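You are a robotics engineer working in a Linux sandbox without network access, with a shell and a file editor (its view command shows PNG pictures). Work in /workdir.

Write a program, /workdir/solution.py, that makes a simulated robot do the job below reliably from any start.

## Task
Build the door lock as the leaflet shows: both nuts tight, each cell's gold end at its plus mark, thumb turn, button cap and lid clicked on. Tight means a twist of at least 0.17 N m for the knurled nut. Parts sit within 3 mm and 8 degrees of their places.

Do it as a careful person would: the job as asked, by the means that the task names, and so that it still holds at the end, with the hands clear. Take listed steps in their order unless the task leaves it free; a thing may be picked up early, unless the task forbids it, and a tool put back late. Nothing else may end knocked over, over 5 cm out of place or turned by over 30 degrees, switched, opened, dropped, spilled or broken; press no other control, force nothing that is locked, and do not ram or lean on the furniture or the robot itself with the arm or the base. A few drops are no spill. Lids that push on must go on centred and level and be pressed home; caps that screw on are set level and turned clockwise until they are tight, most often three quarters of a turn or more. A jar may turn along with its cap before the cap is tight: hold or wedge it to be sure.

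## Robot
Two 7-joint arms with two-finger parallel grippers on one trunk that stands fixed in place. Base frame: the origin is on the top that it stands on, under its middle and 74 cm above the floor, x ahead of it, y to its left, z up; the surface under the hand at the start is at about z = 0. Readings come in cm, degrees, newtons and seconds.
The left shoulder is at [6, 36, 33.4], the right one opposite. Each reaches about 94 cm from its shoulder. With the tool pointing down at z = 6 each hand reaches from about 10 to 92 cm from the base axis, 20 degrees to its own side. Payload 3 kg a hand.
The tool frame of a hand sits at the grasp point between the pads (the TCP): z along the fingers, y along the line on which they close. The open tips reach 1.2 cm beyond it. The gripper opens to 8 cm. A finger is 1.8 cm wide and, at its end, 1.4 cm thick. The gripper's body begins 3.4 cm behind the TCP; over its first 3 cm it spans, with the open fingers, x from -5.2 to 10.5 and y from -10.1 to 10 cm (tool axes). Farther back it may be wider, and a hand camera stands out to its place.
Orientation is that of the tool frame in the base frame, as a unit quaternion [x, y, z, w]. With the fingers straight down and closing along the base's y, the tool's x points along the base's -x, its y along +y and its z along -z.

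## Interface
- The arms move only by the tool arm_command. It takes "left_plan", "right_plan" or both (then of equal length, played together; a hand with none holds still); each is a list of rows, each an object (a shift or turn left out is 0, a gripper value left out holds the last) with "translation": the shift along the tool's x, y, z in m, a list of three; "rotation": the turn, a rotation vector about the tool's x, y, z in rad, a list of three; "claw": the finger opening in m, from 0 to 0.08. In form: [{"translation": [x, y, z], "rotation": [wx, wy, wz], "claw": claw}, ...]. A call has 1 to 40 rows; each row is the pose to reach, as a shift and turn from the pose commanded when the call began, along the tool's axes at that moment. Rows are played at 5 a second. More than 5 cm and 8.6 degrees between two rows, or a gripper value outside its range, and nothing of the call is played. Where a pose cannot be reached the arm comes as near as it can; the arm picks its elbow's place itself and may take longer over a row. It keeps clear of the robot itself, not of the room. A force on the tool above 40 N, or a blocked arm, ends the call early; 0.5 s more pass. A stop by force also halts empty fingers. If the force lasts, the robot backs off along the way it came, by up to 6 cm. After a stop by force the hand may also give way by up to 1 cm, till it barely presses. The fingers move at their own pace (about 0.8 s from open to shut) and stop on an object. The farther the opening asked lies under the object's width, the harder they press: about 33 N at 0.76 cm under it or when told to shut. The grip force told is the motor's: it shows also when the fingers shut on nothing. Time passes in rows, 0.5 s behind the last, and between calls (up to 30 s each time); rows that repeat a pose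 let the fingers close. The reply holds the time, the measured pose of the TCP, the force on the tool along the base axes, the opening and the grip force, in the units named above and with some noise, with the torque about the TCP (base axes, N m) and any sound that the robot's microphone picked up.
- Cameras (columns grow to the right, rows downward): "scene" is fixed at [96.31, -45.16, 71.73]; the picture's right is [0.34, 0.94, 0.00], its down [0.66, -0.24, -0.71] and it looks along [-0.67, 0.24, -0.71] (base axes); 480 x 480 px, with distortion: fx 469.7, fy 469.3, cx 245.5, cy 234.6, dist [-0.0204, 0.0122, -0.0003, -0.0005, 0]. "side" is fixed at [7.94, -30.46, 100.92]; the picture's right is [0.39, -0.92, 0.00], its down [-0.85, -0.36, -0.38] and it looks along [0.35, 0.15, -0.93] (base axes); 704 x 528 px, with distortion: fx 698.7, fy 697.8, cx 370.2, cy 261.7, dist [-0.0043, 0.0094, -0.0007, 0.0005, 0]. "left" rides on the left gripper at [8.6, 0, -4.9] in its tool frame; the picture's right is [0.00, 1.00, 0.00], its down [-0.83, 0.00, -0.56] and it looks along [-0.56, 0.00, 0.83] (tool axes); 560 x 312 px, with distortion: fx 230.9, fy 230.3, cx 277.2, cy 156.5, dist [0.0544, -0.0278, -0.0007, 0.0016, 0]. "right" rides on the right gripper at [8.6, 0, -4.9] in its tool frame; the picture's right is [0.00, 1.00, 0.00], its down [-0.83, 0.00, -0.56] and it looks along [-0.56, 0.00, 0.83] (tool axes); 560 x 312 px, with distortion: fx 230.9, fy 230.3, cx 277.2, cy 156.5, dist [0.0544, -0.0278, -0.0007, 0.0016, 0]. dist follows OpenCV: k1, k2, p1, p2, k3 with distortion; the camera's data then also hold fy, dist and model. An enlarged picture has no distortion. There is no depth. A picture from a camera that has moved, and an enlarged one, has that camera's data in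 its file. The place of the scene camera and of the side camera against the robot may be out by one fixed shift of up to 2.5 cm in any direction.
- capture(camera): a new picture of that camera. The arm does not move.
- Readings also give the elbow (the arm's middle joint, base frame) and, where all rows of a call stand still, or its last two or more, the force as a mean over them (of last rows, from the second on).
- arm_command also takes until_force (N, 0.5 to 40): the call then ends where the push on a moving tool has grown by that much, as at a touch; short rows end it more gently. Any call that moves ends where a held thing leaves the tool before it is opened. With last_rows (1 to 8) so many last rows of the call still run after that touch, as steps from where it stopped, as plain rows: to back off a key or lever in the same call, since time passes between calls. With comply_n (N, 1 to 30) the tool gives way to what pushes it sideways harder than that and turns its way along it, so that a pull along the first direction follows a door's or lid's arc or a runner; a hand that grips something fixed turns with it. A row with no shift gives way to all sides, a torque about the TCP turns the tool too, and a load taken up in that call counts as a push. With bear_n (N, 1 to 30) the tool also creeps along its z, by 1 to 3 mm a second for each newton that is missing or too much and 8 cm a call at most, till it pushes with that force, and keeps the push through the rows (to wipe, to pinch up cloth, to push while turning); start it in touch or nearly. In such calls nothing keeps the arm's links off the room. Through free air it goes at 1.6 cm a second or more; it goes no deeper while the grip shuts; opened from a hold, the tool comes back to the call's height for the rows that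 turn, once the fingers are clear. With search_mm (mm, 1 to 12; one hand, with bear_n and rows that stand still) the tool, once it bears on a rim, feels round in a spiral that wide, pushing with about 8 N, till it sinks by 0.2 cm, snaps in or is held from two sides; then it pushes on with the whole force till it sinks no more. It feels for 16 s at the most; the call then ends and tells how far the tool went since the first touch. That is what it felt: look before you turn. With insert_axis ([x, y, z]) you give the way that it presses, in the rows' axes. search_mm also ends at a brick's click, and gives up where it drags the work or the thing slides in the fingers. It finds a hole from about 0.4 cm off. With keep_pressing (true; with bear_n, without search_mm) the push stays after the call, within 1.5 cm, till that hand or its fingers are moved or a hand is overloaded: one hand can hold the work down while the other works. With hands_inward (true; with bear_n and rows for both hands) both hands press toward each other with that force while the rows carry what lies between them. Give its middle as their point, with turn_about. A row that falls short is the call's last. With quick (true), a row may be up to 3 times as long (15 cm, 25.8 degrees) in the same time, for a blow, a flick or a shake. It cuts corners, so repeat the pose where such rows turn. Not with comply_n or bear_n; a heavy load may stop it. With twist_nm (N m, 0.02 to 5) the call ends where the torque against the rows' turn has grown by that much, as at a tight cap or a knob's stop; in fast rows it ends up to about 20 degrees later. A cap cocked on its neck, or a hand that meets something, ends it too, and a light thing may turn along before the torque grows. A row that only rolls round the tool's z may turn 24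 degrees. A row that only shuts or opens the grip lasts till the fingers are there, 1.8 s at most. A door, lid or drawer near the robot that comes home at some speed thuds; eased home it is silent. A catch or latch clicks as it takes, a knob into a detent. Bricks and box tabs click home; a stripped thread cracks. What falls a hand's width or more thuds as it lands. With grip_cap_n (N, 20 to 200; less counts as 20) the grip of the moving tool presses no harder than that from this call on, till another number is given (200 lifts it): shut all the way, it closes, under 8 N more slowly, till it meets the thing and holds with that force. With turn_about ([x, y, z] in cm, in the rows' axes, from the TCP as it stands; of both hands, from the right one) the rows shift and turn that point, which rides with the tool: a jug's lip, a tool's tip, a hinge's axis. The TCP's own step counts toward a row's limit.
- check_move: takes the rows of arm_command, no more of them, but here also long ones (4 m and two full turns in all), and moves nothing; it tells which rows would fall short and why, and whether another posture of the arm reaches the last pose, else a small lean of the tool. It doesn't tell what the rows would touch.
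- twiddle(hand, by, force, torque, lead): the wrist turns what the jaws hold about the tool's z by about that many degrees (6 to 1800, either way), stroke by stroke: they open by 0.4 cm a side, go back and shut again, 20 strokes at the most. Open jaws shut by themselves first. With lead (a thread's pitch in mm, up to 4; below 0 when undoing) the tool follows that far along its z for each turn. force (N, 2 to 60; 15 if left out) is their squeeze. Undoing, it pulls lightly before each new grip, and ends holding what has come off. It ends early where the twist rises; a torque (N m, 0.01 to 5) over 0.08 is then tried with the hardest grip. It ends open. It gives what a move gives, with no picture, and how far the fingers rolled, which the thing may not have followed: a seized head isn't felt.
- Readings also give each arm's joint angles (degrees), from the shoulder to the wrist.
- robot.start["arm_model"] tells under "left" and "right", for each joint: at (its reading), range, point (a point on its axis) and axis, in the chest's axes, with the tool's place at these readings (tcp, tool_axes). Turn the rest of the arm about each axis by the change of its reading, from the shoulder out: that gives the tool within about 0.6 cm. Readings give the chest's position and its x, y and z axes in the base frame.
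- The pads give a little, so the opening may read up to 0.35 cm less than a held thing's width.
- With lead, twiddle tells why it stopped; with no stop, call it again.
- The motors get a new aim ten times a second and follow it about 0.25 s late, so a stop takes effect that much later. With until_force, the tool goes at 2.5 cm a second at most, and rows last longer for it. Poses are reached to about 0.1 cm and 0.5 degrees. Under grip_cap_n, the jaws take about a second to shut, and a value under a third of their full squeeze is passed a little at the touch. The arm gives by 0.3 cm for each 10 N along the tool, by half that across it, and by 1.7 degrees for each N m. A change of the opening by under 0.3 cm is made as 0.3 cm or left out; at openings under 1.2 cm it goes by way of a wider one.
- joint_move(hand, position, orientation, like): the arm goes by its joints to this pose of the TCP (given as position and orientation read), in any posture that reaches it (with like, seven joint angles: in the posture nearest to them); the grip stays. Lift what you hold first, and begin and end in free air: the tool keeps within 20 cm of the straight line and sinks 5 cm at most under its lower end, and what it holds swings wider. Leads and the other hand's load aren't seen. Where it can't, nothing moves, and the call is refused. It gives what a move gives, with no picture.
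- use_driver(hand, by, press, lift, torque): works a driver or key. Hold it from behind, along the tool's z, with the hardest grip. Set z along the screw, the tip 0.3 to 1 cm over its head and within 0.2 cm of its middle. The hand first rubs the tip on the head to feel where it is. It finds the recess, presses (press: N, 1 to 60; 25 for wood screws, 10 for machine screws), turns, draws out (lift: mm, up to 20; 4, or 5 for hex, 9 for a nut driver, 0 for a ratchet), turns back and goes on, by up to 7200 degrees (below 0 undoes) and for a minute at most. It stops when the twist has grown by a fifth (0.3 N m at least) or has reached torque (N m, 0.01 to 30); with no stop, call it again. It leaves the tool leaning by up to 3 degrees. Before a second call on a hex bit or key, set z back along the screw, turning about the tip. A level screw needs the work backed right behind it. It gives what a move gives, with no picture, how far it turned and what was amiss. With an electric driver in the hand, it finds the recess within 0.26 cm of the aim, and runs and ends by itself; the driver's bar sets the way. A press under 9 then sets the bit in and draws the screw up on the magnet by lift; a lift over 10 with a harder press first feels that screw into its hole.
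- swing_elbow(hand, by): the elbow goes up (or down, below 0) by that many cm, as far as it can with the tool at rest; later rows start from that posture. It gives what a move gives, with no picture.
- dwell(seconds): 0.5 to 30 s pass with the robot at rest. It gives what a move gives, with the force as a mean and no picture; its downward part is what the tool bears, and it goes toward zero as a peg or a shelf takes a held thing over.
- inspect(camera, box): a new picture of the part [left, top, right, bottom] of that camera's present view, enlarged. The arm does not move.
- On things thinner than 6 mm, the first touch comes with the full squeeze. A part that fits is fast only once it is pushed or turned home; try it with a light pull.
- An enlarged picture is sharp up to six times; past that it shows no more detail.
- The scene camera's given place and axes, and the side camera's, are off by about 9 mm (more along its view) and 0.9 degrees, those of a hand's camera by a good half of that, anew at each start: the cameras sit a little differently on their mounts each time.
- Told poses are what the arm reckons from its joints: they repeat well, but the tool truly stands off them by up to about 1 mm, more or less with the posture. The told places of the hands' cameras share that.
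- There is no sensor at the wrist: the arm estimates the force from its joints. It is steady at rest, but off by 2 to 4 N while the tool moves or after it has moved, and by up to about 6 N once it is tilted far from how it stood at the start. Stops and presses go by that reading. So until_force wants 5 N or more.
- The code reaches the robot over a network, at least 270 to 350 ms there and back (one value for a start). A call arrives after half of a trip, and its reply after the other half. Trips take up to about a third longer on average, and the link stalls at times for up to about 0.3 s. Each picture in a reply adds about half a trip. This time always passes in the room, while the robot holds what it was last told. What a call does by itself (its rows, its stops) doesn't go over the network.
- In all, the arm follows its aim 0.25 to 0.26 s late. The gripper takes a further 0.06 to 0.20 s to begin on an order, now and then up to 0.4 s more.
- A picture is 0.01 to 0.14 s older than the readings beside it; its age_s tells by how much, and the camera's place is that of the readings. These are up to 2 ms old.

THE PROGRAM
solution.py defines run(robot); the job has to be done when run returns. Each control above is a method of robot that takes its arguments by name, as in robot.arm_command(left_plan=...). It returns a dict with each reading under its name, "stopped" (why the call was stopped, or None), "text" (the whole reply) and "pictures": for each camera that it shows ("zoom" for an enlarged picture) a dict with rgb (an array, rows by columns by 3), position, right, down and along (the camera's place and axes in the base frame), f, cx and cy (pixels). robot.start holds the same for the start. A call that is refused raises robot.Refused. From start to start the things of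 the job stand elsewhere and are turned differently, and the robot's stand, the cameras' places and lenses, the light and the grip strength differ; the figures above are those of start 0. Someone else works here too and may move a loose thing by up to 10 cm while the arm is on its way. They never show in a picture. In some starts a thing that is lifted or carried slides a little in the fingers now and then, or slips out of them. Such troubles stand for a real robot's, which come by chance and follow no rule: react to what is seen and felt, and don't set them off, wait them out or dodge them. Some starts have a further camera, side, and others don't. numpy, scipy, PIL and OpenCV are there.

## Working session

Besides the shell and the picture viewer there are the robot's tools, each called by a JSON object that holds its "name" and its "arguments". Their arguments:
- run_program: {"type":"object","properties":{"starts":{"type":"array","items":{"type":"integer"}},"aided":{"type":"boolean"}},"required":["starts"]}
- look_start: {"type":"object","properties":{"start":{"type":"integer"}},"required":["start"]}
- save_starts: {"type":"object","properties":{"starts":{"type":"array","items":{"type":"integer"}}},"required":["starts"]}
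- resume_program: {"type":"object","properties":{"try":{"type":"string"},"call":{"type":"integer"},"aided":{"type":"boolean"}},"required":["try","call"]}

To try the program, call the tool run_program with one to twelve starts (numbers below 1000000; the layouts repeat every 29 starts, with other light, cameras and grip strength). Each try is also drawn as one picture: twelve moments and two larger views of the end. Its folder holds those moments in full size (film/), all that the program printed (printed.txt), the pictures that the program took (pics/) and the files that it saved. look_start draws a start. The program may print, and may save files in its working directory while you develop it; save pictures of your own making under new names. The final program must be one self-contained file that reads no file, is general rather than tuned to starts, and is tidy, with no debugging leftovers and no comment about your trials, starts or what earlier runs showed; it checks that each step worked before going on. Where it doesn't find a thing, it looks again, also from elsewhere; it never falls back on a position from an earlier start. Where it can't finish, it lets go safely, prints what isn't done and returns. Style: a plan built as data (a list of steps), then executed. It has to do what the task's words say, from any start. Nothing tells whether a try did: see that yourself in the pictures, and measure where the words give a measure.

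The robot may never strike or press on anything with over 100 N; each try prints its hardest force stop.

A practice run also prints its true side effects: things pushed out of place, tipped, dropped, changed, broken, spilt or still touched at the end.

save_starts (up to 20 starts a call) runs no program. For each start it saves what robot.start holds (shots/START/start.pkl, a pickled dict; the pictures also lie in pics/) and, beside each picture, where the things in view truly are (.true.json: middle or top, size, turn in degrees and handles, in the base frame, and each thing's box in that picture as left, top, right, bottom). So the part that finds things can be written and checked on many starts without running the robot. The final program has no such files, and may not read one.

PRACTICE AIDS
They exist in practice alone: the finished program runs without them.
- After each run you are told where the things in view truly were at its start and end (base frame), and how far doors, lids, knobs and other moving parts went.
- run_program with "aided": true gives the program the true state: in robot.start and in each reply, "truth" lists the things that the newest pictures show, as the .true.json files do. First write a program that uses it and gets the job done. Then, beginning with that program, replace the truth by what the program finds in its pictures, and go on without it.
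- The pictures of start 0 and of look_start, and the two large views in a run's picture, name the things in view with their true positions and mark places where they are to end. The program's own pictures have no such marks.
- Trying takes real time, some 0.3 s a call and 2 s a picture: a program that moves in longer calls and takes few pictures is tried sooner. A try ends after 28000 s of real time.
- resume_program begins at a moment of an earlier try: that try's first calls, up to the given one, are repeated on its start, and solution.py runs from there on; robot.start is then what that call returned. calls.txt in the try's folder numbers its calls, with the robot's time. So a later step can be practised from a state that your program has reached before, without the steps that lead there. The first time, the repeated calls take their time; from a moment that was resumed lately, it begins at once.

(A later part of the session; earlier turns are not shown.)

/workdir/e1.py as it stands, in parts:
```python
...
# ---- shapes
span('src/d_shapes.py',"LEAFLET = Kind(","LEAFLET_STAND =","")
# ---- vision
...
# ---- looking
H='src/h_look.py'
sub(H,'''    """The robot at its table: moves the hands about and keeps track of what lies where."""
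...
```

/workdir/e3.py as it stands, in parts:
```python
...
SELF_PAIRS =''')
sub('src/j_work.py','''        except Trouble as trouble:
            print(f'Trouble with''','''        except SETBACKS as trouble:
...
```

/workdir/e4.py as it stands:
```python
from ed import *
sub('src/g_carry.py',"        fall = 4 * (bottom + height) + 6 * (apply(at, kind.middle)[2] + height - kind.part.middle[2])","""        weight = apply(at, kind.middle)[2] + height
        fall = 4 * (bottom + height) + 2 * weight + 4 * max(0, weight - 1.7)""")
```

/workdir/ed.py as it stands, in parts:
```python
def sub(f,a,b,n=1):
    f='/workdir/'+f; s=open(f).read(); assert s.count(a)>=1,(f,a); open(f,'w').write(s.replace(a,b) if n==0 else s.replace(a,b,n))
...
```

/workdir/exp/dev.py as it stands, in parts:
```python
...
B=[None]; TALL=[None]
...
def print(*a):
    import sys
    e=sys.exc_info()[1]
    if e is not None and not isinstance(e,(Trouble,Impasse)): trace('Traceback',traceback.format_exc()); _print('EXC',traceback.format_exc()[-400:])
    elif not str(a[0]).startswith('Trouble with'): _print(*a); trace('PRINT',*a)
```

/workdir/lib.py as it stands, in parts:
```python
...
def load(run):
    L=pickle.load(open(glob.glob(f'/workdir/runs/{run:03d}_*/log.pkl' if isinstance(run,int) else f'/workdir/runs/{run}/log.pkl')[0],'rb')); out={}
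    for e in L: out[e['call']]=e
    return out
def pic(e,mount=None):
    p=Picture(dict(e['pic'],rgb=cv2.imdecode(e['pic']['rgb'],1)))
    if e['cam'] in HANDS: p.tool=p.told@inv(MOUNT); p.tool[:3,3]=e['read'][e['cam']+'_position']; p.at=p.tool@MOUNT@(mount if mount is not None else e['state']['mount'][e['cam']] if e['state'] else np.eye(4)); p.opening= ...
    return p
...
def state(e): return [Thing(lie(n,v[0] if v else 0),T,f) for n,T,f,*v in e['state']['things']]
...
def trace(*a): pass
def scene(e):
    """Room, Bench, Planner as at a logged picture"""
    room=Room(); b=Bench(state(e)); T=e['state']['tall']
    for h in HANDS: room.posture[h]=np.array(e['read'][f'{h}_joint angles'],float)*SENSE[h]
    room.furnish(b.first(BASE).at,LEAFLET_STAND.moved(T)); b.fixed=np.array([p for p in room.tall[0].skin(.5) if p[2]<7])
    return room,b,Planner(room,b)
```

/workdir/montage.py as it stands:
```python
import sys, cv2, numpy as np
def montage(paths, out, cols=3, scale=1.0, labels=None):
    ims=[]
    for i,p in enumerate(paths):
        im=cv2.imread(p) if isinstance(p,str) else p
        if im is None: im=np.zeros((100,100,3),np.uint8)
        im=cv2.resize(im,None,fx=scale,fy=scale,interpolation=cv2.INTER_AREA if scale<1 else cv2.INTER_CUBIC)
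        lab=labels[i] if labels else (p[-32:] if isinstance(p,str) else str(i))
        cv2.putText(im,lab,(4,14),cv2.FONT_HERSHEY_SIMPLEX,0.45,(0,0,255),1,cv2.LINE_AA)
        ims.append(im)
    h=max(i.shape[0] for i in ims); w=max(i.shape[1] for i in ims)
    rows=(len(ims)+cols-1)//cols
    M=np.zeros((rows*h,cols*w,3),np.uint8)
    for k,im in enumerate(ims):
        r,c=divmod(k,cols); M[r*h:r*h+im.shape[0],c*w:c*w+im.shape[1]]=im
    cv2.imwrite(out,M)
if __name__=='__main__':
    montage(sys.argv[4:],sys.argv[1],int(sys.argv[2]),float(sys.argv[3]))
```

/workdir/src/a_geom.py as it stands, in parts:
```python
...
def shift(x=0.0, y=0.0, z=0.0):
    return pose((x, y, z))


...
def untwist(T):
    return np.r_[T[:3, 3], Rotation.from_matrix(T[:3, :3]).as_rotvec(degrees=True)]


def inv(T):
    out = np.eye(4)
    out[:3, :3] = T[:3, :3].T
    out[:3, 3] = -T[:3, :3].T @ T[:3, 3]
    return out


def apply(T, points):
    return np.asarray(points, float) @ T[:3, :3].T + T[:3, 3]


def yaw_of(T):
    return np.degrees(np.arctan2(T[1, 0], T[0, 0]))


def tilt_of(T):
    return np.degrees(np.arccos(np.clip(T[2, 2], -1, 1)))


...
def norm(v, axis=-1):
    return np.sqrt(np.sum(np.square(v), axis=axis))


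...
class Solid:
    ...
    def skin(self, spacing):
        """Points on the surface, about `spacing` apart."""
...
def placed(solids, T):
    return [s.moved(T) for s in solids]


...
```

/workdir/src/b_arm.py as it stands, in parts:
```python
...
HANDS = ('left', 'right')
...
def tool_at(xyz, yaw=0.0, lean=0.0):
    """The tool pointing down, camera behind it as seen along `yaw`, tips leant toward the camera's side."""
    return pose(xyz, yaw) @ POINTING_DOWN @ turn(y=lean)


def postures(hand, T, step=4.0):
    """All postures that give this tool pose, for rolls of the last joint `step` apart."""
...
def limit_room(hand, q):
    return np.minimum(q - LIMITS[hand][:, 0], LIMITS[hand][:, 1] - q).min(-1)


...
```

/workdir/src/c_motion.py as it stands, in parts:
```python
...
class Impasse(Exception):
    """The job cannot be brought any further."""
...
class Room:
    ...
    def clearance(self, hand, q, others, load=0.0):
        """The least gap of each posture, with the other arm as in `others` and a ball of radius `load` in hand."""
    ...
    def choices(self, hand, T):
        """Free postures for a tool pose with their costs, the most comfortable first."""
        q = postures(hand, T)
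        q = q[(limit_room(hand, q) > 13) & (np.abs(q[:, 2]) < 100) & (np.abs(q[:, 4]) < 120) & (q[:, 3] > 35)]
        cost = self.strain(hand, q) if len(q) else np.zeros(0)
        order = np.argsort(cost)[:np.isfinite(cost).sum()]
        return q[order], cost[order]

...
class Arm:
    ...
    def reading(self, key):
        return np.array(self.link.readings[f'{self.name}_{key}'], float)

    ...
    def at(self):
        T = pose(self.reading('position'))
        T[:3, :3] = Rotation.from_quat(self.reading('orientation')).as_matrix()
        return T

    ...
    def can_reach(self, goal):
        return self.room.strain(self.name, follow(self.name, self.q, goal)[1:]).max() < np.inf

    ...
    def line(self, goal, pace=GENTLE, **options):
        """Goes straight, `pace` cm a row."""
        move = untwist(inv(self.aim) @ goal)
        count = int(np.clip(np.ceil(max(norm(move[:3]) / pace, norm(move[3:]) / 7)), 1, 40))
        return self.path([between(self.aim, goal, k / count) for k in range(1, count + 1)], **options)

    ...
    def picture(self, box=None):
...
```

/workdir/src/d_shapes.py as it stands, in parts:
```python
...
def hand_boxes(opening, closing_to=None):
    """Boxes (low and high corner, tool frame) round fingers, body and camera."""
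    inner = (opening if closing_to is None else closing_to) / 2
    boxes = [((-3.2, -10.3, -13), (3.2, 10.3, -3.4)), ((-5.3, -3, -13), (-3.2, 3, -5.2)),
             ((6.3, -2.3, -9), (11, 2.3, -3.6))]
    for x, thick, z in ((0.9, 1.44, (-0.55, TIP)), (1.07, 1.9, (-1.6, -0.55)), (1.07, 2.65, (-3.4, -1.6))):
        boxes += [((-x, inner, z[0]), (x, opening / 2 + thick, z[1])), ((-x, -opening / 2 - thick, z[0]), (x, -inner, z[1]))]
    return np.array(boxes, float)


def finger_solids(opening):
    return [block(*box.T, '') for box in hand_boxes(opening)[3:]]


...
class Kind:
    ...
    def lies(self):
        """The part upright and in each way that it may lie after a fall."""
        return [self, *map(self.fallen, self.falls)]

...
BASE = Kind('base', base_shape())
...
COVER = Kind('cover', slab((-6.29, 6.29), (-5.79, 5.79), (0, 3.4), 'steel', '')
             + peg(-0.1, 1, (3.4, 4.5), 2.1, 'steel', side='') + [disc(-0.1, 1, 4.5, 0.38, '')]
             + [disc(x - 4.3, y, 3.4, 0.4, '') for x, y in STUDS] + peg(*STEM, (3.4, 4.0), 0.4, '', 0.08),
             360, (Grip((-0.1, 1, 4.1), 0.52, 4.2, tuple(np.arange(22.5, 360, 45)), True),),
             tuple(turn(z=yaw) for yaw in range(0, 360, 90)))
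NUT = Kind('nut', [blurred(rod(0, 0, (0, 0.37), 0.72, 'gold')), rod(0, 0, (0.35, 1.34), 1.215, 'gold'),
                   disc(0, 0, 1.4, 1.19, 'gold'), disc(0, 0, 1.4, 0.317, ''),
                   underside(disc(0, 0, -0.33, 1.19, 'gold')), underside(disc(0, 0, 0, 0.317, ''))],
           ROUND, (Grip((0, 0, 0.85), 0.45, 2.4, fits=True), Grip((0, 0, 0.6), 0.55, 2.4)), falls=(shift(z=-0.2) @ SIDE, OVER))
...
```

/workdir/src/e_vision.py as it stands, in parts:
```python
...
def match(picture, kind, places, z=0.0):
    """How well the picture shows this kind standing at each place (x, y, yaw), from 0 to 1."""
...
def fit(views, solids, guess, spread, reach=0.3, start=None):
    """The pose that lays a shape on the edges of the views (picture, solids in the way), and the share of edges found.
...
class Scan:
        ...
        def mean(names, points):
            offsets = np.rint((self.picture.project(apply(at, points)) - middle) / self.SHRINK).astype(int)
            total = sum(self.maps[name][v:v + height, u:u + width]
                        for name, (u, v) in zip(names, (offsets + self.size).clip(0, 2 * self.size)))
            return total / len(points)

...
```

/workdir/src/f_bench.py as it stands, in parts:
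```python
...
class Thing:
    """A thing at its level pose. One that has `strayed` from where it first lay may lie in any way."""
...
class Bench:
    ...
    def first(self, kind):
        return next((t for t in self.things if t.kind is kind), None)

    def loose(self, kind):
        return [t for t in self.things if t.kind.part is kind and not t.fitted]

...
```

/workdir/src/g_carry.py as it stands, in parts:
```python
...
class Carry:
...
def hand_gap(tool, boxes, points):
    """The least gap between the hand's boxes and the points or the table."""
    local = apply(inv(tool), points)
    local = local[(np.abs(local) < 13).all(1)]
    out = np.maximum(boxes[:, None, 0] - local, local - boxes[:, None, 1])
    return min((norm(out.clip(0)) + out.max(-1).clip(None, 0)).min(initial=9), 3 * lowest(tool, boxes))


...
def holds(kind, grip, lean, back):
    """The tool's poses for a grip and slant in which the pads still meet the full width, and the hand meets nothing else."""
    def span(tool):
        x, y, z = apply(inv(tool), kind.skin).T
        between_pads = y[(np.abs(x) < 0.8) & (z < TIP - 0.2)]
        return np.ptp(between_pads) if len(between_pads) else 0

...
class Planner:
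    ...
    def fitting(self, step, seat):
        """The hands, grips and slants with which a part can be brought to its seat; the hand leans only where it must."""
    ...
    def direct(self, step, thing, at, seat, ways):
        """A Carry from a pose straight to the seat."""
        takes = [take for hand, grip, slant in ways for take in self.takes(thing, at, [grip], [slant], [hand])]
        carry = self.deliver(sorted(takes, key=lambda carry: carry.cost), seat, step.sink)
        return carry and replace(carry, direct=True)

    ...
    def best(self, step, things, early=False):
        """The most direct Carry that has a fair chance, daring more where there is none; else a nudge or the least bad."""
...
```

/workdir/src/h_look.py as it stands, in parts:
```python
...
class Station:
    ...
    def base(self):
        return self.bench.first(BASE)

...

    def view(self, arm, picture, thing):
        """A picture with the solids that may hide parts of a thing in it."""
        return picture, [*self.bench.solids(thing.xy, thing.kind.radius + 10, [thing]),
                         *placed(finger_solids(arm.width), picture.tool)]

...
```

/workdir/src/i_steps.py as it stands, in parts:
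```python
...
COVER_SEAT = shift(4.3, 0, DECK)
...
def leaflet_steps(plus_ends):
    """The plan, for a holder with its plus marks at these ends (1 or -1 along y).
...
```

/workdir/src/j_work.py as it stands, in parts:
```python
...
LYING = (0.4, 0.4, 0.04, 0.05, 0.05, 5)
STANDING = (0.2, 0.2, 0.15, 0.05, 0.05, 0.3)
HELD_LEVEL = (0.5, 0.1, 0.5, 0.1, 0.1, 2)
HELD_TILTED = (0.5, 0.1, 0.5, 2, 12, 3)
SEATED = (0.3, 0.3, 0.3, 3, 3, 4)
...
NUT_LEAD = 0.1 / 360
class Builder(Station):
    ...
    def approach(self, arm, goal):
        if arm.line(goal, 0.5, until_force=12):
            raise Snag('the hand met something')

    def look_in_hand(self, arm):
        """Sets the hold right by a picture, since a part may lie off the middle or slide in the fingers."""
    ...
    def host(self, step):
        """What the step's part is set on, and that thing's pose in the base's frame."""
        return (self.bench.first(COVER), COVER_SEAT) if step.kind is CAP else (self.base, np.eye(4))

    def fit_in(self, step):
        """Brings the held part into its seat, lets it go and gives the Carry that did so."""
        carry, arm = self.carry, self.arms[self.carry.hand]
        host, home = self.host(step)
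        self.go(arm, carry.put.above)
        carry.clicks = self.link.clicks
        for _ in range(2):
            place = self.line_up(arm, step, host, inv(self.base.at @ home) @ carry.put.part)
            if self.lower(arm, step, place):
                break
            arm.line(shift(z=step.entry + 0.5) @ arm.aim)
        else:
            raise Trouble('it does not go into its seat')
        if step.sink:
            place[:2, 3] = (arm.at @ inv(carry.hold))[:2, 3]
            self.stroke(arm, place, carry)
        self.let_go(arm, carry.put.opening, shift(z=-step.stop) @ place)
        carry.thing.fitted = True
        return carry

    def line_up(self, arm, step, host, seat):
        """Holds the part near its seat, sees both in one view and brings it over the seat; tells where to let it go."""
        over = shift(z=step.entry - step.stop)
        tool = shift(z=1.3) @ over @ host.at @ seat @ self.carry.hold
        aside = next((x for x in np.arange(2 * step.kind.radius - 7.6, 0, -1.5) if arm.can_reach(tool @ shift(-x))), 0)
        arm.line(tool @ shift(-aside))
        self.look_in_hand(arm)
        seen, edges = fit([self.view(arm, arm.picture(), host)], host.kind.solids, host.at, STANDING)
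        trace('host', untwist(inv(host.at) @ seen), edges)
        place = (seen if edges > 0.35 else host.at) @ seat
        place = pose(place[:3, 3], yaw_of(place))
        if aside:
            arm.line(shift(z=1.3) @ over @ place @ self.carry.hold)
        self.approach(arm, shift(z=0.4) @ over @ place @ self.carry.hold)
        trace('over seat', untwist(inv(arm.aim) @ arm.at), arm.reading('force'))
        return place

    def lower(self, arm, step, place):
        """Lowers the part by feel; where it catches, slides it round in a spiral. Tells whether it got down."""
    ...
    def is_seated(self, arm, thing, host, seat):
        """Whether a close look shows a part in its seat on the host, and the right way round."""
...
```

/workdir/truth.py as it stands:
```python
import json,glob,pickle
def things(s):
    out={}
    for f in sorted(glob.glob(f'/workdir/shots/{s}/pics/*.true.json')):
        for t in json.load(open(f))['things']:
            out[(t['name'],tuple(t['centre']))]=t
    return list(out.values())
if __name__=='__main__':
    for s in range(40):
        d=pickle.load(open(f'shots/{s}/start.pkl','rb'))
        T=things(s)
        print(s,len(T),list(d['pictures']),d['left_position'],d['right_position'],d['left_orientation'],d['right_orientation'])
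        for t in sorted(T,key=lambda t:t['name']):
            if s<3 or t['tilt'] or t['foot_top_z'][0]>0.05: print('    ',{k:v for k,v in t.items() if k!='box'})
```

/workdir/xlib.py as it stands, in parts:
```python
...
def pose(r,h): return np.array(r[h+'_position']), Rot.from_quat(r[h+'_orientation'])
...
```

```bash
cd /workdir; cat > t_bias.py <<'E'
from lib import *
import re
V=r'\[([^\]]*)\]'; f=lambda s:np.array(s.split(),float)
rows=[]
for d in sorted(glob.glob('runs/039_*')):
    L=load(d[5:]); cur=None
    for l in open(d+'/trace.txt'):
        m=re.match(r'(\d+): == (.*) direct (\w+)',l)
        if m: cur=dict(name=m[2],hand=m[3])
        m=re.match(r'(\d+): host '+V+r' (\S+)',l)
        if m and cur: cur.update(call=int(m[1]),host=f(m[2]),e=float(m[3]))
        m=re.match(r'\d+: in hand '+V+r' (\S+)',l)
        if m and cur: cur['ih']=f(m[1])
        m=re.match(r'\d+: down (\w+) '+V+' '+V+r' TRUE '+V,l)
        if m and cur and 'host' in cur and 'a' not in cur: cur['a']=f(m[4]); cur['off']=f(m[2])
        m=re.match(r'\d+: pressed .* TRUE '+V,l)
        if m and cur and 'a' in cur: cur['b']=f(m[1])
        if ': seated' in l and cur and 'b' in cur and cur['name']=='cell':
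            T=pic(L[cur['call']]).tool; R=T[:3,:3].T
            rows.append((d[-2:],cur['hand'][0],cur['e'],(R@(cur['b']-cur['a']))[0],(R@-cur['a'])[0],(R@-cur['b'])[0],(R@state(L[cur['call']])[0].at[:3,:3]@cur['host'][:3])[0],cur['host'][2],cur['ih'][0],cur['ih'][2],cur['off'][2])); cur=None
    del L
print('start hand edges  err_toolx  true-place(down) true-place(pressed) hostdx hostz ihx ihz offz')
for r in rows: print(r[0],r[1],*[f'{x:5.2f}' for x in r[2:]])
A=np.array([r[2:] for r in rows]); print(A.mean(0).round(2),A.std(0).round(2))
E
python t_bias.py
```

```text
start hand edges  err_toolx  true-place(down) true-place(pressed) hostdx hostz ihx ihz offz
40 l  0.56 -0.20 -0.22 -0.02 -0.01 -0.02  0.12 -0.01  0.27
40 l  0.78 -0.00 -0.08 -0.08  0.11 -0.09 -0.03  0.07  0.24
40 l  0.62  0.10 -0.05 -0.15  0.12  0.02  0.00  0.07  0.16
40 l  0.80 -0.10 -0.19 -0.09  0.12 -0.04  0.08 -0.06  0.34
41 l  0.52 -0.07 -0.16 -0.09 -0.02 -0.08 -0.04  0.06  0.18
41 l  0.64 -0.07 -0.09 -0.01  0.17 -0.10 -0.08  0.10  0.15
41 l  0.64 -0.14 -0.27 -0.13  0.02 -0.09 -0.02  0.06  0.20
41 l  0.68 -0.07 -0.18 -0.11  0.03 -0.07 -0.11  0.05  0.18
42 l  0.59 -0.14 -0.28 -0.14  0.06 -0.07  0.08 -0.05  0.29
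42 l  0.70 -0.07 -0.09 -0.02  0.14 -0.09 -0.06  0.05  0.21
42 l  0.72 -0.00 -0.05 -0.05  0.14 -0.09 -0.04  0.09  0.16
42 l  0.71 -0.14 -0.25 -0.11  0.06 -0.10  0.05 -0.01  0.28
43 l  0.56 -0.07 -0.12 -0.05  0.04 -0.03  0.04 -0.01  0.25
43 l  0.78 -0.07 -0.11 -0.04  0.02 -0.09  0.02 -0.06  0.36
43 l  0.72 -0.07 -0.07  0.00  0.02 -0.06  0.00 -0.00  0.28
43 l  0.76  0.00 -0.03 -0.03  0.05 -0.05 -0.07  0.06  0.19
44 l  0.79 -0.00 -0.14 -0.14  0.21 -0.03 -0.07  0.13  0.06
44 l  0.64 -0.14 -0.22 -0.08  0.05 -0.06  0.03  0.02  0.20
44 l  0.66 -0.21 -0.34 -0.13  0.20 -0.08  0.03  0.13  0.10
44 l  0.65  0.07 -0.01 -0.08  0.20 -0.08 -0.13  0.16  0.08
45 l  0.52 -0.14 -0.22 -0.08  0.03 -0.06 -0.00 -0.07  0.33
45 l  0.78 -0.14 -0.17 -0.03  0.12 -0.08 -0.01 -0.03  0.29
45 l  0.61  0.00 -0.15 -0.15  0.02 -0.06 -0.05  0.05  0.20
45 r  0.81  0.28 -0.27 -0.55  0.08 -0.05  0.01  0.02  0.24
46 l  0.55  0.07 -0.12 -0.19  0.03 -0.06 -0.02 -0.01  0.24
46 l  0.64 -0.14 -0.26 -0.12  0.06 -0.07  0.02  0.04  0.19
46 l  0.72  0.00 -0.05 -0.05  0.15 -0.09 -0.15  0.17  0.07
46 l  0.75 -0.07 -0.21 -0.13  0.06 -0.06  0.01  0.03  0.20
47 l  0.61 -0.14 -0.23 -0.08  0.20 -0.07  0.07 -0.02  0.26
47 r  0.53 -0.07 -0.09 -0.01  0.08 -0.07  0.05  0.01  0.20
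47 r  0.78  0.00 -0.15 -0.15  0.05 -0.04  0.03  0.03  0.15
47 r  0.78  0.07 -0.12 -0.19  0.05 -0.07 -0.09  0.32 -0.00
48 l  0.54 -0.14 -0.18 -0.04  0.05 -0.08  0.05 -0.00  0.24
48 l  0.74 -0.14 -0.15 -0.01  0.12 -0.12 -0.04  0.04  0.22
48 l  0.69 -0.07 -0.21 -0.14  0.06 -0.07  0.04  0.01  0.21
48 l  0.69 -0.07 -0.15 -0.08  0.12 -0.12  0.05  0.00  0.24
49 l  0.78 -0.14 -0.12  0.02  0.14 -0.05 -0.00  0.08  0.16
49 l  0.59 -0.07 -0.20 -0.13  0.07 -0.07  0.00  0.05  0.20
49 l  0.69  0.07  0.01 -0.06  0.16 -0.07 -0.14  0.05  0.21
49 l  0.70 -0.07 -0.17 -0.10  0.16 -0.07  0.06 -0.06  0.32
50 l  0.61 -0.14 -0.23 -0.09  0.00 -0.06 -0.08  0.08  0.17
50 l  0.64 -0.07 -0.08 -0.01  0.13 -0.11 -0.11  0.05  0.28
50 l  0.68 -0.07 -0.18 -0.11  0.01 -0.07  0.10  0.07  0.21
50 l  0.64  0.14  0.05 -0.09  0.15 -0.08 -0.01  0.09  0.17
51 l  0.61 -0.20 -0.15  0.05 -0.05 -0.08  0.02  0.00  0.27
51 l  0.83 -0.10 -0.15 -0.05  0.04 -0.15 -0.04  0.12  0.17
51 l  0.66 -0.10 -0.04  0.06 -0.05 -0.08 -0.03  0.06  0.20
51 l  0.80 -0.10 -0.13 -0.03  0.03 -0.15  0.03  0.03  0.28
[ 0.68 -0.06 -0.15 -0.09  0.08 -0.07 -0.01  0.04  0.21] [0.09 0.09 0.08 0.09 0.07 0.03 0.06 0.07 0.07]
```

```bash
cd /workdir; cat > t_host.py <<'E'
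from lib import *
import re
V=r'\[([^\]]*)\]'; f=lambda s:np.array(s.split(),float)
cases=[]
for d in sorted(glob.glob('runs/039_*')):
    L=load(d[5:]); cur=None
    for l in open(d+'/trace.txt'):
        m=re.match(r'(\d+): == (.*) direct (\w+)',l)
        if m: cur=dict(name=m[2],hand=m[3],run=d[-2:])
        m=re.match(r'(\d+): host '+V+r' (\S+)',l)
        if m and cur and 'call' not in cur:
            cur.update(call=int(m[1]),e=L[int(m[1])])
            end=L[max(k for k in L)]
            cases.append(cur)
    tr={}
    for e in L.values():
        for t in e['read'].get('truth',[]):
            if 'base' in t['name'] or 'plate' in t['name']: tr=t
    for c in cases: c.setdefault('tb',tr)
    del L
pickle.dump(cases,open('/tmp/host.pkl','wb')); print(len(cases),cases[0]['tb'])
E
python t_host.py
cat > t_host2.py <<'E'
from lib import *
import collections
cases=pickle.load(open('/tmp/host.pkl','rb'))
steps=leaflet_steps((1,1,1,1)); res=collections.defaultdict(list)
for c in cases:
    if c['name'] not in sys.argv[1].split(','): continue
    e=c['e']; p=pic(e); th=state(e); B=th[0]; F=placed(finger_solids(p.opening),p.tool)
    cov=[t for t in th if t.kind is COVER and t.fitted]
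    seat=min((s for s in steps if s.kind.name==c['name']),key=lambda s:norm((B.at@s.seat-p.tool)[:2,3])).seat
    out=[]
    for solids,wo,sp in [(BASE.solids,[B],STANDING),(BASE.solids,[B],(.2,.2,.004,.05,.05,.3)),(BASE.solids+placed(COVER.solids,COVER_SEAT)*len(cov),[B]+cov,STANDING),(BASE.solids+placed(COVER.solids,COVER_SEAT)*len(cov),[B]+cov,(.2,.2,.004,.05,.05,.3))]:
        hide=[s for t in th if t not in wo and norm(t.xy-B.xy)<25+t.kind.radius for s in t.solids]+F
        seen,ed=fit([(p,hide)],solids,B.at,sp)
        d=p.tool[:3,:3].T@((seen-B.at)@seat)[:3,3]; out.append(np.r_[d,ed])
    res[c['name']].append(out)
    if len(sys.argv)>2: print(c['run'],c['call'],c['hand'][0],' | '.join(' '.join(f'{x:5.2f}' for x in o) for o in out))
for n,r in res.items(): r=np.array(r); print(n,'mean',r.mean(0).round(2).tolist(),'\n  sd',r.std(0).round(2).tolist())
E
python t_host2.py nut v
```

```text
184 {}
40 504 l  0.04 -0.05 -0.06  0.65 |  0.04 -0.03 -0.00  0.62 |  0.04 -0.04 -0.02  0.71 |  0.03 -0.03 -0.00  0.72
40 690 l  0.01 -0.02 -0.06  0.81 | -0.07  0.01  0.00  0.81 | -0.06 -0.03  0.05  0.87 | -0.05 -0.01  0.01  0.75
41 513 l  0.01  0.01  0.04  0.69 |  0.01  0.00  0.00  0.71 |  0.00  0.01  0.05  0.73 |  0.00  0.01  0.00  0.65
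41 682 r -0.06 -0.06  0.32  0.62 |  0.02 -0.10 -0.00  0.59 |  0.11 -0.01  0.04  0.48 |  0.02 -0.09  0.00  0.49
41 771 l  0.02  0.04  0.09  0.49 |  0.07  0.04  0.00  0.41 | -0.04  0.06  0.13  0.75 |  0.04  0.04  0.00  0.38
42 548 l  0.05  0.03  0.03  0.75 |  0.05  0.02  0.00  0.75 |  0.04  0.03  0.05  0.82 |  0.05  0.03  0.00  0.72
42 699 r  0.09 -0.09  0.02  0.69 |  0.10 -0.09 -0.00  0.68 |  0.17  0.01  0.08  0.61 |  0.09 -0.07 -0.00  0.50
43 798 l  0.08 -0.08  0.03  0.75 |  0.09 -0.08  0.00  0.73 |  0.08 -0.09  0.03  0.71 |  0.09 -0.08  0.00  0.69
44 590 l  0.04  0.02  0.04  0.72 |  0.04  0.01  0.00  0.72 |  0.03  0.06  0.09  0.69 |  0.03  0.03  0.00  0.58
44 743 r -0.02 -0.00  0.18  0.64 |  0.15 -0.10 -0.00  0.58 |  0.10 -0.05  0.06  0.61 |  0.14 -0.08  0.00  0.60
44 1035 r  0.02  0.12  0.06  0.54 |  0.06  0.11 -0.00  0.50 |  0.16  0.07  0.01  0.66 |  0.17  0.07 -0.00  0.65
46 471 l  0.09 -0.03  0.02  0.77 |  0.09 -0.03  0.00  0.75 |  0.09 -0.03  0.03  0.73 |  0.09 -0.04  0.00  0.66
46 622 r  0.09 -0.01 -0.03  0.66 |  0.07 -0.02 -0.00  0.66 |  0.20  0.01  0.01  0.82 |  0.20  0.01  0.00  0.83
47 612 r  0.21 -0.06  0.03  0.84 |  0.21 -0.05 -0.00  0.82 |  0.11 -0.02  0.10  0.75 |  0.18 -0.08 -0.00  0.62
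47 759 r  0.17  0.01  0.05  0.70 |  0.20  0.01  0.00  0.72 |  0.13 -0.06  0.06  0.75 |  0.15 -0.01  0.00  0.66
48 573 l  0.12  0.01  0.04  0.78 |  0.11  0.00  0.00  0.74 |  0.13  0.05  0.12  0.74 |  0.12  0.00  0.00  0.58
48 723 r -0.25 -0.17  0.60  0.73 |  0.11 -0.04  0.00  0.57 |  0.07 -0.03  0.08  0.55 |  0.25 -0.06  0.00  0.54
48 762 l  0.13  0.03  0.03  0.74 |  0.14  0.03 -0.00  0.67 |  0.13  0.03  0.16  0.78 |  0.18 -0.01  0.00  0.42
49 515 l  0.09 -0.07  0.02  0.69 |  0.09 -0.07  0.00  0.69 |  0.04  0.03  0.12  0.59 |  0.09 -0.07  0.00  0.47
49 666 r -0.20 -0.18  0.59  0.72 |  0.12 -0.07 -0.00  0.63 |  0.09 -0.08  0.05  0.60 |  0.12 -0.10  0.00  0.58
49 704 l  0.01 -0.04  0.12  0.62 |  0.05  0.01 -0.00  0.43 |  0.09  0.06  0.11  0.60 |  0.13  0.05  0.00  0.43
50 596 l  0.08 -0.01  0.01  0.72 |  0.08 -0.01  0.00  0.72 |  0.08 -0.00  0.05  0.75 |  0.09 -0.01  0.00  0.68
50 762 l  0.02  0.01  0.03  0.77 |  0.03  0.01  0.00  0.81 |  0.02 -0.07  0.06  0.62 |  0.05 -0.07  0.00  0.55
51 528 l  0.00 -0.00  0.02  0.69 | -0.00 -0.01  0.00  0.70 |  0.01  0.03  0.08  0.72 |  0.01  0.01  0.00  0.60
51 675 l -0.04  0.00  0.09  0.86 | -0.01 -0.00  0.00  0.76 | -0.03  0.05  0.12  0.93 |  0.02 -0.06  0.00  0.47
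nut mean [[0.03, -0.02, 0.09, 0.71], [0.07, -0.02, 0.0, 0.67], [0.07, 0.0, 0.07, 0.7], [0.09, -0.03, 0.0, 0.59]] 
  sd [[0.1, 0.06, 0.17, 0.08], [0.06, 0.05, 0.0, 0.11], [0.06, 0.05, 0.04, 0.1], [0.07, 0.05, 0.0, 0.11]]
```

```bash
cd /workdir; python t_err.py 039 | grep -v "^    "; python t_host2.py cell,buzzer,bolt,board,motor,"large gear","small gear",cover,"thumb turn",lid | cut -c1-150
```

```text
cell 48 host mean [ 0.04  0.03 -0.07] sd [0.1  0.06 0.03] edges 0.68 off z [0.   0.17 0.2  0.26 0.36]
buzzer 11 host mean [ 0.02  0.07 -0.07] sd [0.03 0.07 0.02] edges 0.67 off z [-0.04 -0.02  0.    0.15  0.36]
bolt 11 host mean [ 0.03  0.06 -0.12] sd [0.08 0.13 0.11] edges 0.61 off z [0.06 0.08 0.69 0.88 1.21]
board 11 host mean [ 0.01  0.02 -0.07] sd [0.11 0.06 0.03] edges 0.72 off z [-0.07 -0.03 -0.02  0.    0.02]
motor 11 host mean [ 0.02  0.03 -0.06] sd [0.08 0.04 0.04] edges 0.74 off z [-0.03  0.35  0.4   0.48  0.57]
large gear 11 host mean [ 0.04  0.03 -0.05] sd [0.06 0.07 0.05] edges 0.63 off z [-0.1  -0.05 -0.02  0.    0.32]
small gear 11 host mean [ 0.03 -0.01 -0.07] sd [0.03 0.09 0.03] edges 0.69 off z [-0.05 -0.02  0.01  0.02  0.04]
cover 11 host mean [ 0.02  0.   -0.03] sd [0.05 0.05 0.05] edges 0.78 off z [-0.09 -0.06 -0.02 -0.02  0.02]
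nut 23 host mean [-0.02 -0.   -0.05] sd [0.07 0.07 0.08] edges 0.70 off z [-0.04  0.02  0.22  0.28  0.57]
button cap 10 host mean [-0.03  0.05 -0.12] sd [0.07 0.05 0.02] edges 0.91 off z [0.18 0.18 0.2  0.22 0.58]
thumb turn 10 host mean [-0.03  0.06 -0.04] sd [0.08 0.05 0.03] edges 0.75 off z [0.05 0.15 0.38 0.41 0.48]
lid 10 host mean [-0.    0.06 -0.03] sd [0.11 0.04 0.04] edges 0.70 off z [0.03 0.06 0.11 0.14 1.03]
cell mean [[0.08, 0.0, 0.07, 0.68], [0.13, 0.01, 0.0, 0.58], [0.08, 0.0, 0.07, 0.68], [0.13, 0.01, 0.0, 0.58]] 
  sd [[0.07, 0.06, 0.03, 0.09], [0.06, 0.07, 0.0, 0.09], [0.07, 0.06, 0.03, 0.09], [0.06, 0.07, 0.0, 0.09]]
buzzer mean [[0.06, 0.07, 0.07, 0.67], [0.12, 0.11, 0.0, 0.63], [0.06, 0.07, 0.07, 0.67], [0.12, 0.11, 0.0, 0.63]] 
  sd [[0.03, 0.04, 0.02, 0.05], [0.04, 0.07, 0.0, 0.04], [0.03, 0.04, 0.02, 0.05], [0.04, 0.07, 0.0, 0.04]]
bolt mean [[0.06, -0.03, 0.13, 0.61], [0.14, 0.03, 0.0, 0.53], [0.06, -0.03, 0.13, 0.61], [0.14, 0.03, 0.0, 0.53]] 
  sd [[0.09, 0.12, 0.11, 0.11], [0.1, 0.07, 0.0, 0.1], [0.09, 0.12, 0.11, 0.11], [0.1, 0.07, 0.0, 0.1]]
board mean [[0.08, 0.0, 0.07, 0.72], [0.13, 0.0, 0.0, 0.6], [0.08, 0.0, 0.07, 0.72], [0.13, 0.0, 0.0, 0.6]] 
  sd [[0.06, 0.06, 0.03, 0.06], [0.07, 0.05, 0.0, 0.13], [0.06, 0.06, 0.03, 0.06], [0.07, 0.05, 0.0, 0.13]]
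motor mean [[0.06, 0.02, 0.06, 0.74], [0.08, 0.02, 0.0, 0.64], [0.06, 0.02, 0.06, 0.74], [0.08, 0.02, 0.0, 0.64]] 
  sd [[0.05, 0.05, 0.04, 0.05], [0.05, 0.06, 0.0, 0.06], [0.05, 0.05, 0.04, 0.05], [0.05, 0.06, 0.0, 0.06]]
large gear mean [[0.07, 0.0, 0.05, 0.63], [0.11, -0.01, 0.0, 0.6], [0.07, 0.0, 0.05, 0.63], [0.11, -0.01, 0.0, 0.6]] 
  sd [[0.05, 0.07, 0.05, 0.03], [0.07, 0.06, 0.0, 0.06], [0.05, 0.07, 0.05, 0.03], [0.07, 0.06, 0.0, 0.06]]
small gear mean [[0.07, -0.03, 0.07, 0.69], [0.07, -0.05, 0.0, 0.59], [0.07, -0.03, 0.07, 0.69], [0.07, -0.05, 0.0, 0.59]] 
  sd [[0.06, 0.03, 0.03, 0.06], [0.07, 0.03, 0.0, 0.04], [0.06, 0.03, 0.03, 0.06], [0.07, 0.03, 0.0, 0.04]]
cover mean [[0.02, 0.01, 0.03, 0.78], [0.02, 0.01, -0.0, 0.76], [0.02, 0.01, 0.03, 0.78], [0.02, 0.01, -0.0, 0.76]] 
  sd [[0.04, 0.06, 0.05, 0.11], [0.04, 0.06, 0.0, 0.12], [0.04, 0.06, 0.05, 0.11], [0.04, 0.06, 0.0, 0.12]]
thumb turn mean [[0.03, 0.06, 0.04, 0.75], [0.03, 0.06, 0.0, 0.73], [0.05, 0.04, 0.09, 0.75], [0.06, 0.02, 0.0, 0.63]] 
  sd [[0.08, 0.05, 0.03, 0.12], [0.08, 0.06, 0.0, 0.11], [0.06, 0.04, 0.03, 0.06], [0.07, 0.04, 0.0, 0.07]]
lid mean [[0.07, 0.03, 0.04, 0.7], [0.08, 0.03, 0.0, 0.68], [0.08, 0.03, 0.05, 0.68], [0.09, 0.02, 0.0, 0.63]] 
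  sd [[0.12, 0.06, 0.04, 0.09], [0.1, 0.05, 0.0, 0.09], [0.06, 0.06, 0.03, 0.07], [0.07, 0.05, 0.0, 0.07]]
```

```bash
cd /workdir; cp -r src src_v7; cat > p1.py <<'E'
from ed import *
sub('src/d_shapes.py','(-3.2, 3, -5.2))','(-3.2, 3, -4.2))')
sub('src/h_look.py','''    def view(self, arm, picture, thing):
        """A picture with the solids that may hide parts of a thing in it."""
        return picture, [*self.bench.solids(thing.xy, thing.kind.radius + 10, [thing]),''','''    def view(self, arm, picture, thing, *its_parts):
        """A picture with the solids that may hide parts of a thing in it."""
        return picture, [*self.bench.solids(thing.xy, thing.kind.radius + 10, [thing, *its_parts]),''')
J='src/j_work.py'
sub(J,"STANDING = (0.2, 0.2, 0.15, 0.05, 0.05, 0.3)\n","STANDING = (0.2, 0.2, 0.15, 0.05, 0.05, 0.3)\nSLIDING = (0.2, 0.2, 0.004, 0.05, 0.05, 0.3)\n")
sub(J,'''    def fit_in(self, step):''','''    def sight(self, arm, picture, host):
        """The pose at which a picture shows a host; the cover counts as a piece of the base once it is on."""
        covers = [thing for thing in self.bench.things if thing.kind is COVER and thing.fitted and thing is not host]
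        view, solids = self.view(arm, picture, host, *covers), host.kind.solids + placed(COVER.solids, COVER_SEAT) * len(covers)
        for spread in (STANDING, SLIDING):
            seen, edges = fit([view], solids, host.at, spread)
            trace('host', untwist(inv(host.at) @ seen), edges)
            if edges > 0.35 and abs((seen - host.at)[2, 3]) < 0.22:
                return seen
        return host.at

    def fit_in(self, step):''')
sub(J,'''            if self.lower(arm, step, place):
                break
            arm.line(shift(z=step.entry + 0.5) @ arm.aim)
''','''            if self.lower(arm, step, place) or self.is_caught(arm, step):
                break
''')
sub(J,'''    def line_up(self, arm, step, host, seat):''','''    def is_caught(self, arm, step):
        """Lifts a part that has not gone down into its seat; tells whether a thread holds it there all the same."""
        start = arm.aim
        if step.sink and arm.line(shift(z=0.8) @ start, 0.12, until_force=12):
            trace('caught', (arm.at - start)[:3, 3], arm.reading('force'))
            arm.line(start)
            return True
        arm.line(shift(z=step.entry + 0.5) @ start)
        return False

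    def line_up(self, arm, step, host, seat):''')
span(J,'''        over = shift(z=step.entry - step.stop)
''','''        trace('over seat\'''','''        over = shift(z=step.entry - step.stop)
        asides = np.arange(2 * step.kind.radius - 7.6, 0, -1.5)
        hover = shift(z=2.3 if len(asides) else 1.3) @ over
        tool = hover @ host.at @ seat @ self.carry.hold
        aside = next((x for x in asides if arm.can_reach(tool @ shift(-x))), 0)
        arm.line(tool @ shift(-aside))
        self.look_in_hand(arm)
        place = self.sight(arm, arm.picture(), host) @ seat
        place = pose(place[:3, 3], yaw_of(place))
        if aside:
            arm.line(hover @ place @ self.carry.hold)
        self.approach(arm, shift(z=0.4) @ over @ place @ self.carry.hold)
''')
sub(J,'''        seen, _ = fit([self.view(arm, picture, host)], host.kind.solids, host.at, STANDING, 0.25)
''','''        seen = self.sight(arm, picture, host)
''')
sub(J,'''        if not any(self.is_seated(looking, carry.thing, host, seat) for looking in arms):
''','''        carry.rounds += 1
        if not fast and carry.rounds > 1 or not any(self.is_seated(looking, carry.thing, host, seat) for looking in arms):
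''')
sub('src/g_carry.py','''    clicks: int = 0
''','''    rounds: int = 0
    clicks: int = 0
''')
sub(J,'''        perched = [thing for thing in self.bench.things if thing.perched]
        if self.upset''','''        self.adopt(step)
        perched = [thing for thing in self.bench.things if thing.perched]
        if self.upset''')
sub(J,'''    def plan(self, step, things, early=False):''','''    def adopt(self, step):
        """Counts a nut that is found upright on its stud as seated, since it cannot be lifted off the thread."""
        seat = self.base.at @ step.seat
        for thing in self.bench.loose(step.kind) if step.sink else ():
            off = inv(seat) @ thing.at @ thing.kind.rest
            if norm(off[:2, 3]) < 0.4 and off[2, 3] < step.entry and tilt_of(off) < 10:
                self.bench.things.remove(thing)
                nut, start = Thing(step.kind, seat, fitted=True), seat @ shift(z=step.stop)
                carry = self.planner.direct(step, nut, start, start, self.planner.fitting(step, start))
                self.bench.things.append(nut)
                trace('adopted', untwist(off), carry and carry.hand)
                if not carry:
                    raise Impasse('no hand can turn the nut')
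                self.seated[step] = replace(carry, turned=max(step.sink - off[2, 3], 0) / NUT_LEAD)

    def plan(self, step, things, early=False):''')
E
python p1.py; grep -n "^10[3-9][0-9]:" runs/039_start43/trace.txt | cut -c1-230 | tail -22; timeout 900 python t_plan3.py 039_start43:1056
```

```text
468:1032:   hit nut 0.00 0.99
469:1033: examine nut [70.68 -9.52 0.00] 0.00 0 ['0:0.83/0.89', '90:0.68/0.75', '90:0.43/0.43', '90:0.46/0.34', '90:0.49/0.27', '90:0.41/0.25', '90:0.53/0.46', '90:0.73/0.61', '90:0.51/0.43', '90:0.42/0.28', '90:0.52/0.31', '90:0.
470:1042: study nut [56.06 -35.49 2.50] 3 0 7.50 None ['0.20/0.17', '0.18/0.18', '0.17/0.17'] []
471:1043: station right [30.00 3.00 0.70] 1958.70
472:1044:   hit nut 0.00 1.03
473:1045: examine nut [70.67 -9.48 0.00] 0.00 180 ['0:0.81/0.87', '90:0.36/0.39', '90:0.64/0.69', '90:0.45/0.46', '90:0.39/0.32', '90:0.51/0.28', '90:0.46/0.30', '90:0.41/0.33', '90:0.69/0.60', '90:0.49/0.44', '90:0.45/0.30', '90:
474:1050: seated [-0.00 0.01 -0.20 0.11 0.45 -0.09] 0.75 0.99 0.51 
475:1051: seated [0.04 0.06 -0.17 0.67 0.02 0.54] 0.82 0.98 0.51 
476:1052: seated [0.02 -0.11 -0.09 -0.63 -0.22 0.94] 0.71 0.95 0.51 
477:1053: seated [-0.03 -0.00 -0.24 1.09 -0.08 -0.26] 0.67 0.92 0.48 
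478:1054: seated [0.05 -0.05 -0.12 0.26 -0.04 -0.13] 0.89 0.95 0.98 
479:1054: audit 11 1 []
480:1056:   hit nut 0.00 0.93
481:1057: examine nut [70.67 -9.46 0.00] 0.00 180 ['0:0.74/0.89', '90:0.30/0.22', '90:0.31/0.23', '90:0.25/0.18', '90:0.25/0.18', '90:0.25/0.17', '90:0.28/0.23', '90:0.30/0.24', '90:0.38/0.31', '90:0.42/0.34', '90:0.38/0.29', '90:
482:1066: study nut [70.73 -9.32 2.50] 3 1.41 7.50 (180, [70.6, -9.4, 1.0], 4) ['0.97/0.93', '0.96/0.93', '0.95/0.94'] []
483:1068:   hit nut 0.00 0.98
484:1069: examine nut [70.65 -9.39 0.00] 0.00 180 ['0:0.76/0.91', '90:0.24/0.19', '90:0.32/0.25', '90:0.54/0.43', '90:0.25/0.19', '90:0.18/0.12', '90:0.31/0.22', '90:0.24/0.17', '90:0.20/0.15', '90:0.24/0.18', '90:0.28/0.19', '90:
485:1078: study nut [70.56 -9.42 2.50] 3 1.41 7.50 (180, [70.6, -9.4, 0.9], 7) ['0.92/0.93', '0.92/0.93', '0.92/0.93'] []
486:1078: PRINT Stopped: no hand can take the nut.
487:1082: PRINT Not done: nut, button cap, thumb turn, lid
488:1082: END cpu 237.84
039_start43:1056 nothing
```

```bash
cd /workdir; cat grab.py | head -20; python grab.py 2 1 039_start43:1068 039_start43:1069 039_start43:1072 039_start43:1078
```

```text
from lib import *
# grab.py cols scale run:call ...  (raw pictures; +call draws overlay)
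ims=[];C={}
for a in sys.argv[3:]:
    r,c=a.split(':'); L=C.setdefault(r,None) or load(r if '_' in r else int(r)); C={r:L}; k=float(sys.argv[2])
    ims.append(draw(L[int(c)],k) if c[0]=='+' else cv2.resize(pic(L[int(c)]).rgb[...,::-1],None,fx=k,fy=k,interpolation=cv2.INTER_CUBIC))
montage(ims,'view/a.png',int(sys.argv[1]),1,sys.argv[3:])
```

View /workdir/view/a.png

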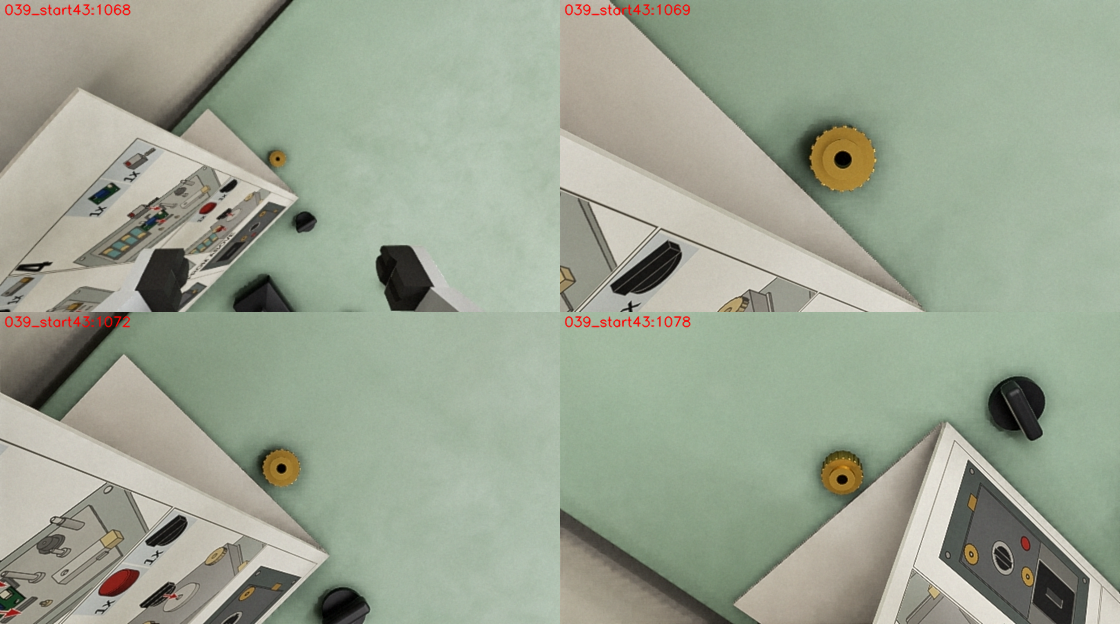

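```bash
cd /workdir; cat > t_p4.py <<'E'
from lib import *
L=load('039_start43'); e=L[1078]; room,b,pl=scene(e); B=b.first(BASE).at
k=NUT.lies[2]; th=Thing(k,pose((70.6,-9.4,0)),strayed=True); b.things.append(th)
S=e['state']['tall']; print('in stand frame',apply(inv(S),th.middle),'stand yaw',yaw_of(S),S[:3,3],'walls',room.walls.round(2), 'gap to walls',room.walls@np.r_[th.middle,1])
wx=S[:3,0]
for lean in (15,25,35,45,53,-25,-35,-45,-53):
    n=len(holds(k,k.grips[0],lean,0)),len(holds(k,k.grips[1],lean,0)); best=[]
    for hand in HANDS:
      for yaw in range(0,360,15):
        T=tool_at((70.6,-9.4,1.2),yaw,lean); q=postures(hand,T)
        if not len(q): continue
        q=q[(limit_room(hand,q)>13)]
        if len(q): best.append((round(room.clearance(hand,q,room.parked).max(),1),hand,yaw,len(room.choices(hand,T)[0]),round(hand_gap(T,hand_boxes(3.6,2.4),b.skin(th.xy,12,[th])),2)))
    print(lean,n,sorted(best)[-3:])
E
python t_p4.py
```

```text
in stand frame [22.27321666  5.19424888  0.71340067] stand yaw -45.03363933434786 [51.22680448  2.68960091  0.        ] walls [[-0.71 -0.71  0.   55.74]
 [ 0.71 -0.71  0.   35.23]
 [-0.71  0.71  0.   97.8 ]] gap to walls [12.40575112 91.80244917 41.22678334]
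15 (1, 1) [(np.float64(-2.7), 'right', 225, 0, np.float64(-2.55)), (np.float64(-2.5), 'right', 315, 0, np.float64(-0.77)), (np.float64(-2.1), 'right', 330, 0, np.float64(-1.89))]
25 (1, 1) [(np.float64(-2.0), 'right', 225, 0, np.float64(-2.2)), (np.float64(-2.0), 'right', 315, 0, np.float64(-0.8)), (np.float64(-1.2), 'right', 330, 0, np.float64(-1.73))]
35 (1, 1) [(np.float64(-1.4), 'left', 225, 0, np.float64(-1.7)), (np.float64(-1.4), 'right', 225, 0, np.float64(-1.7)), (np.float64(-0.8), 'right', 330, 0, np.float64(-1.15))]
45 (1, 1) [(np.float64(-1.4), 'right', 315, 0, np.float64(-0.85)), (np.float64(-1.1), 'left', 225, 0, np.float64(-1.28)), (np.float64(-1.1), 'right', 225, 0, np.float64(-1.28))]
53 (1, 1) [(np.float64(-1.2), 'right', 240, 0, np.float64(-1.52)), (np.float64(-1.1), 'left', 225, 0, np.float64(-1.52)), (np.float64(-1.1), 'right', 225, 0, np.float64(-1.52))]
-25 (1, 1) [(np.float64(-1.2), 'right', 135, 0, np.float64(-0.8)), (np.float64(-1.2), 'right', 150, 0, np.float64(-1.73)), (np.float64(-1.1), 'right', 75, 0, np.float64(-1.69))]
-35 (0, 0) [(np.float64(-0.2), 'right', 150, 0, np.float64(-6.48)), (np.float64(-0.1), 'right', 120, 0, np.float64(-6.48)), (np.float64(-0.1), 'right', 135, 0, np.float64(-6.48))]
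-45 (0, 0) [(np.float64(-0.9), 'right', 105, 0, np.float64(-12.1)), (np.float64(-0.9), 'right', 120, 0, np.float64(-12.1)), (np.float64(-0.9), 'right', 135, 0, np.float64(-12.1))]
-53 (0, 0) [(np.float64(-2.3), 'right', 105, 0, np.float64(-16.26)), (np.float64(-2.3), 'right', 120, 0, np.float64(-16.26)), (np.float64(-2.3), 'right', 135, 0, np.float64(-16.26))]
```

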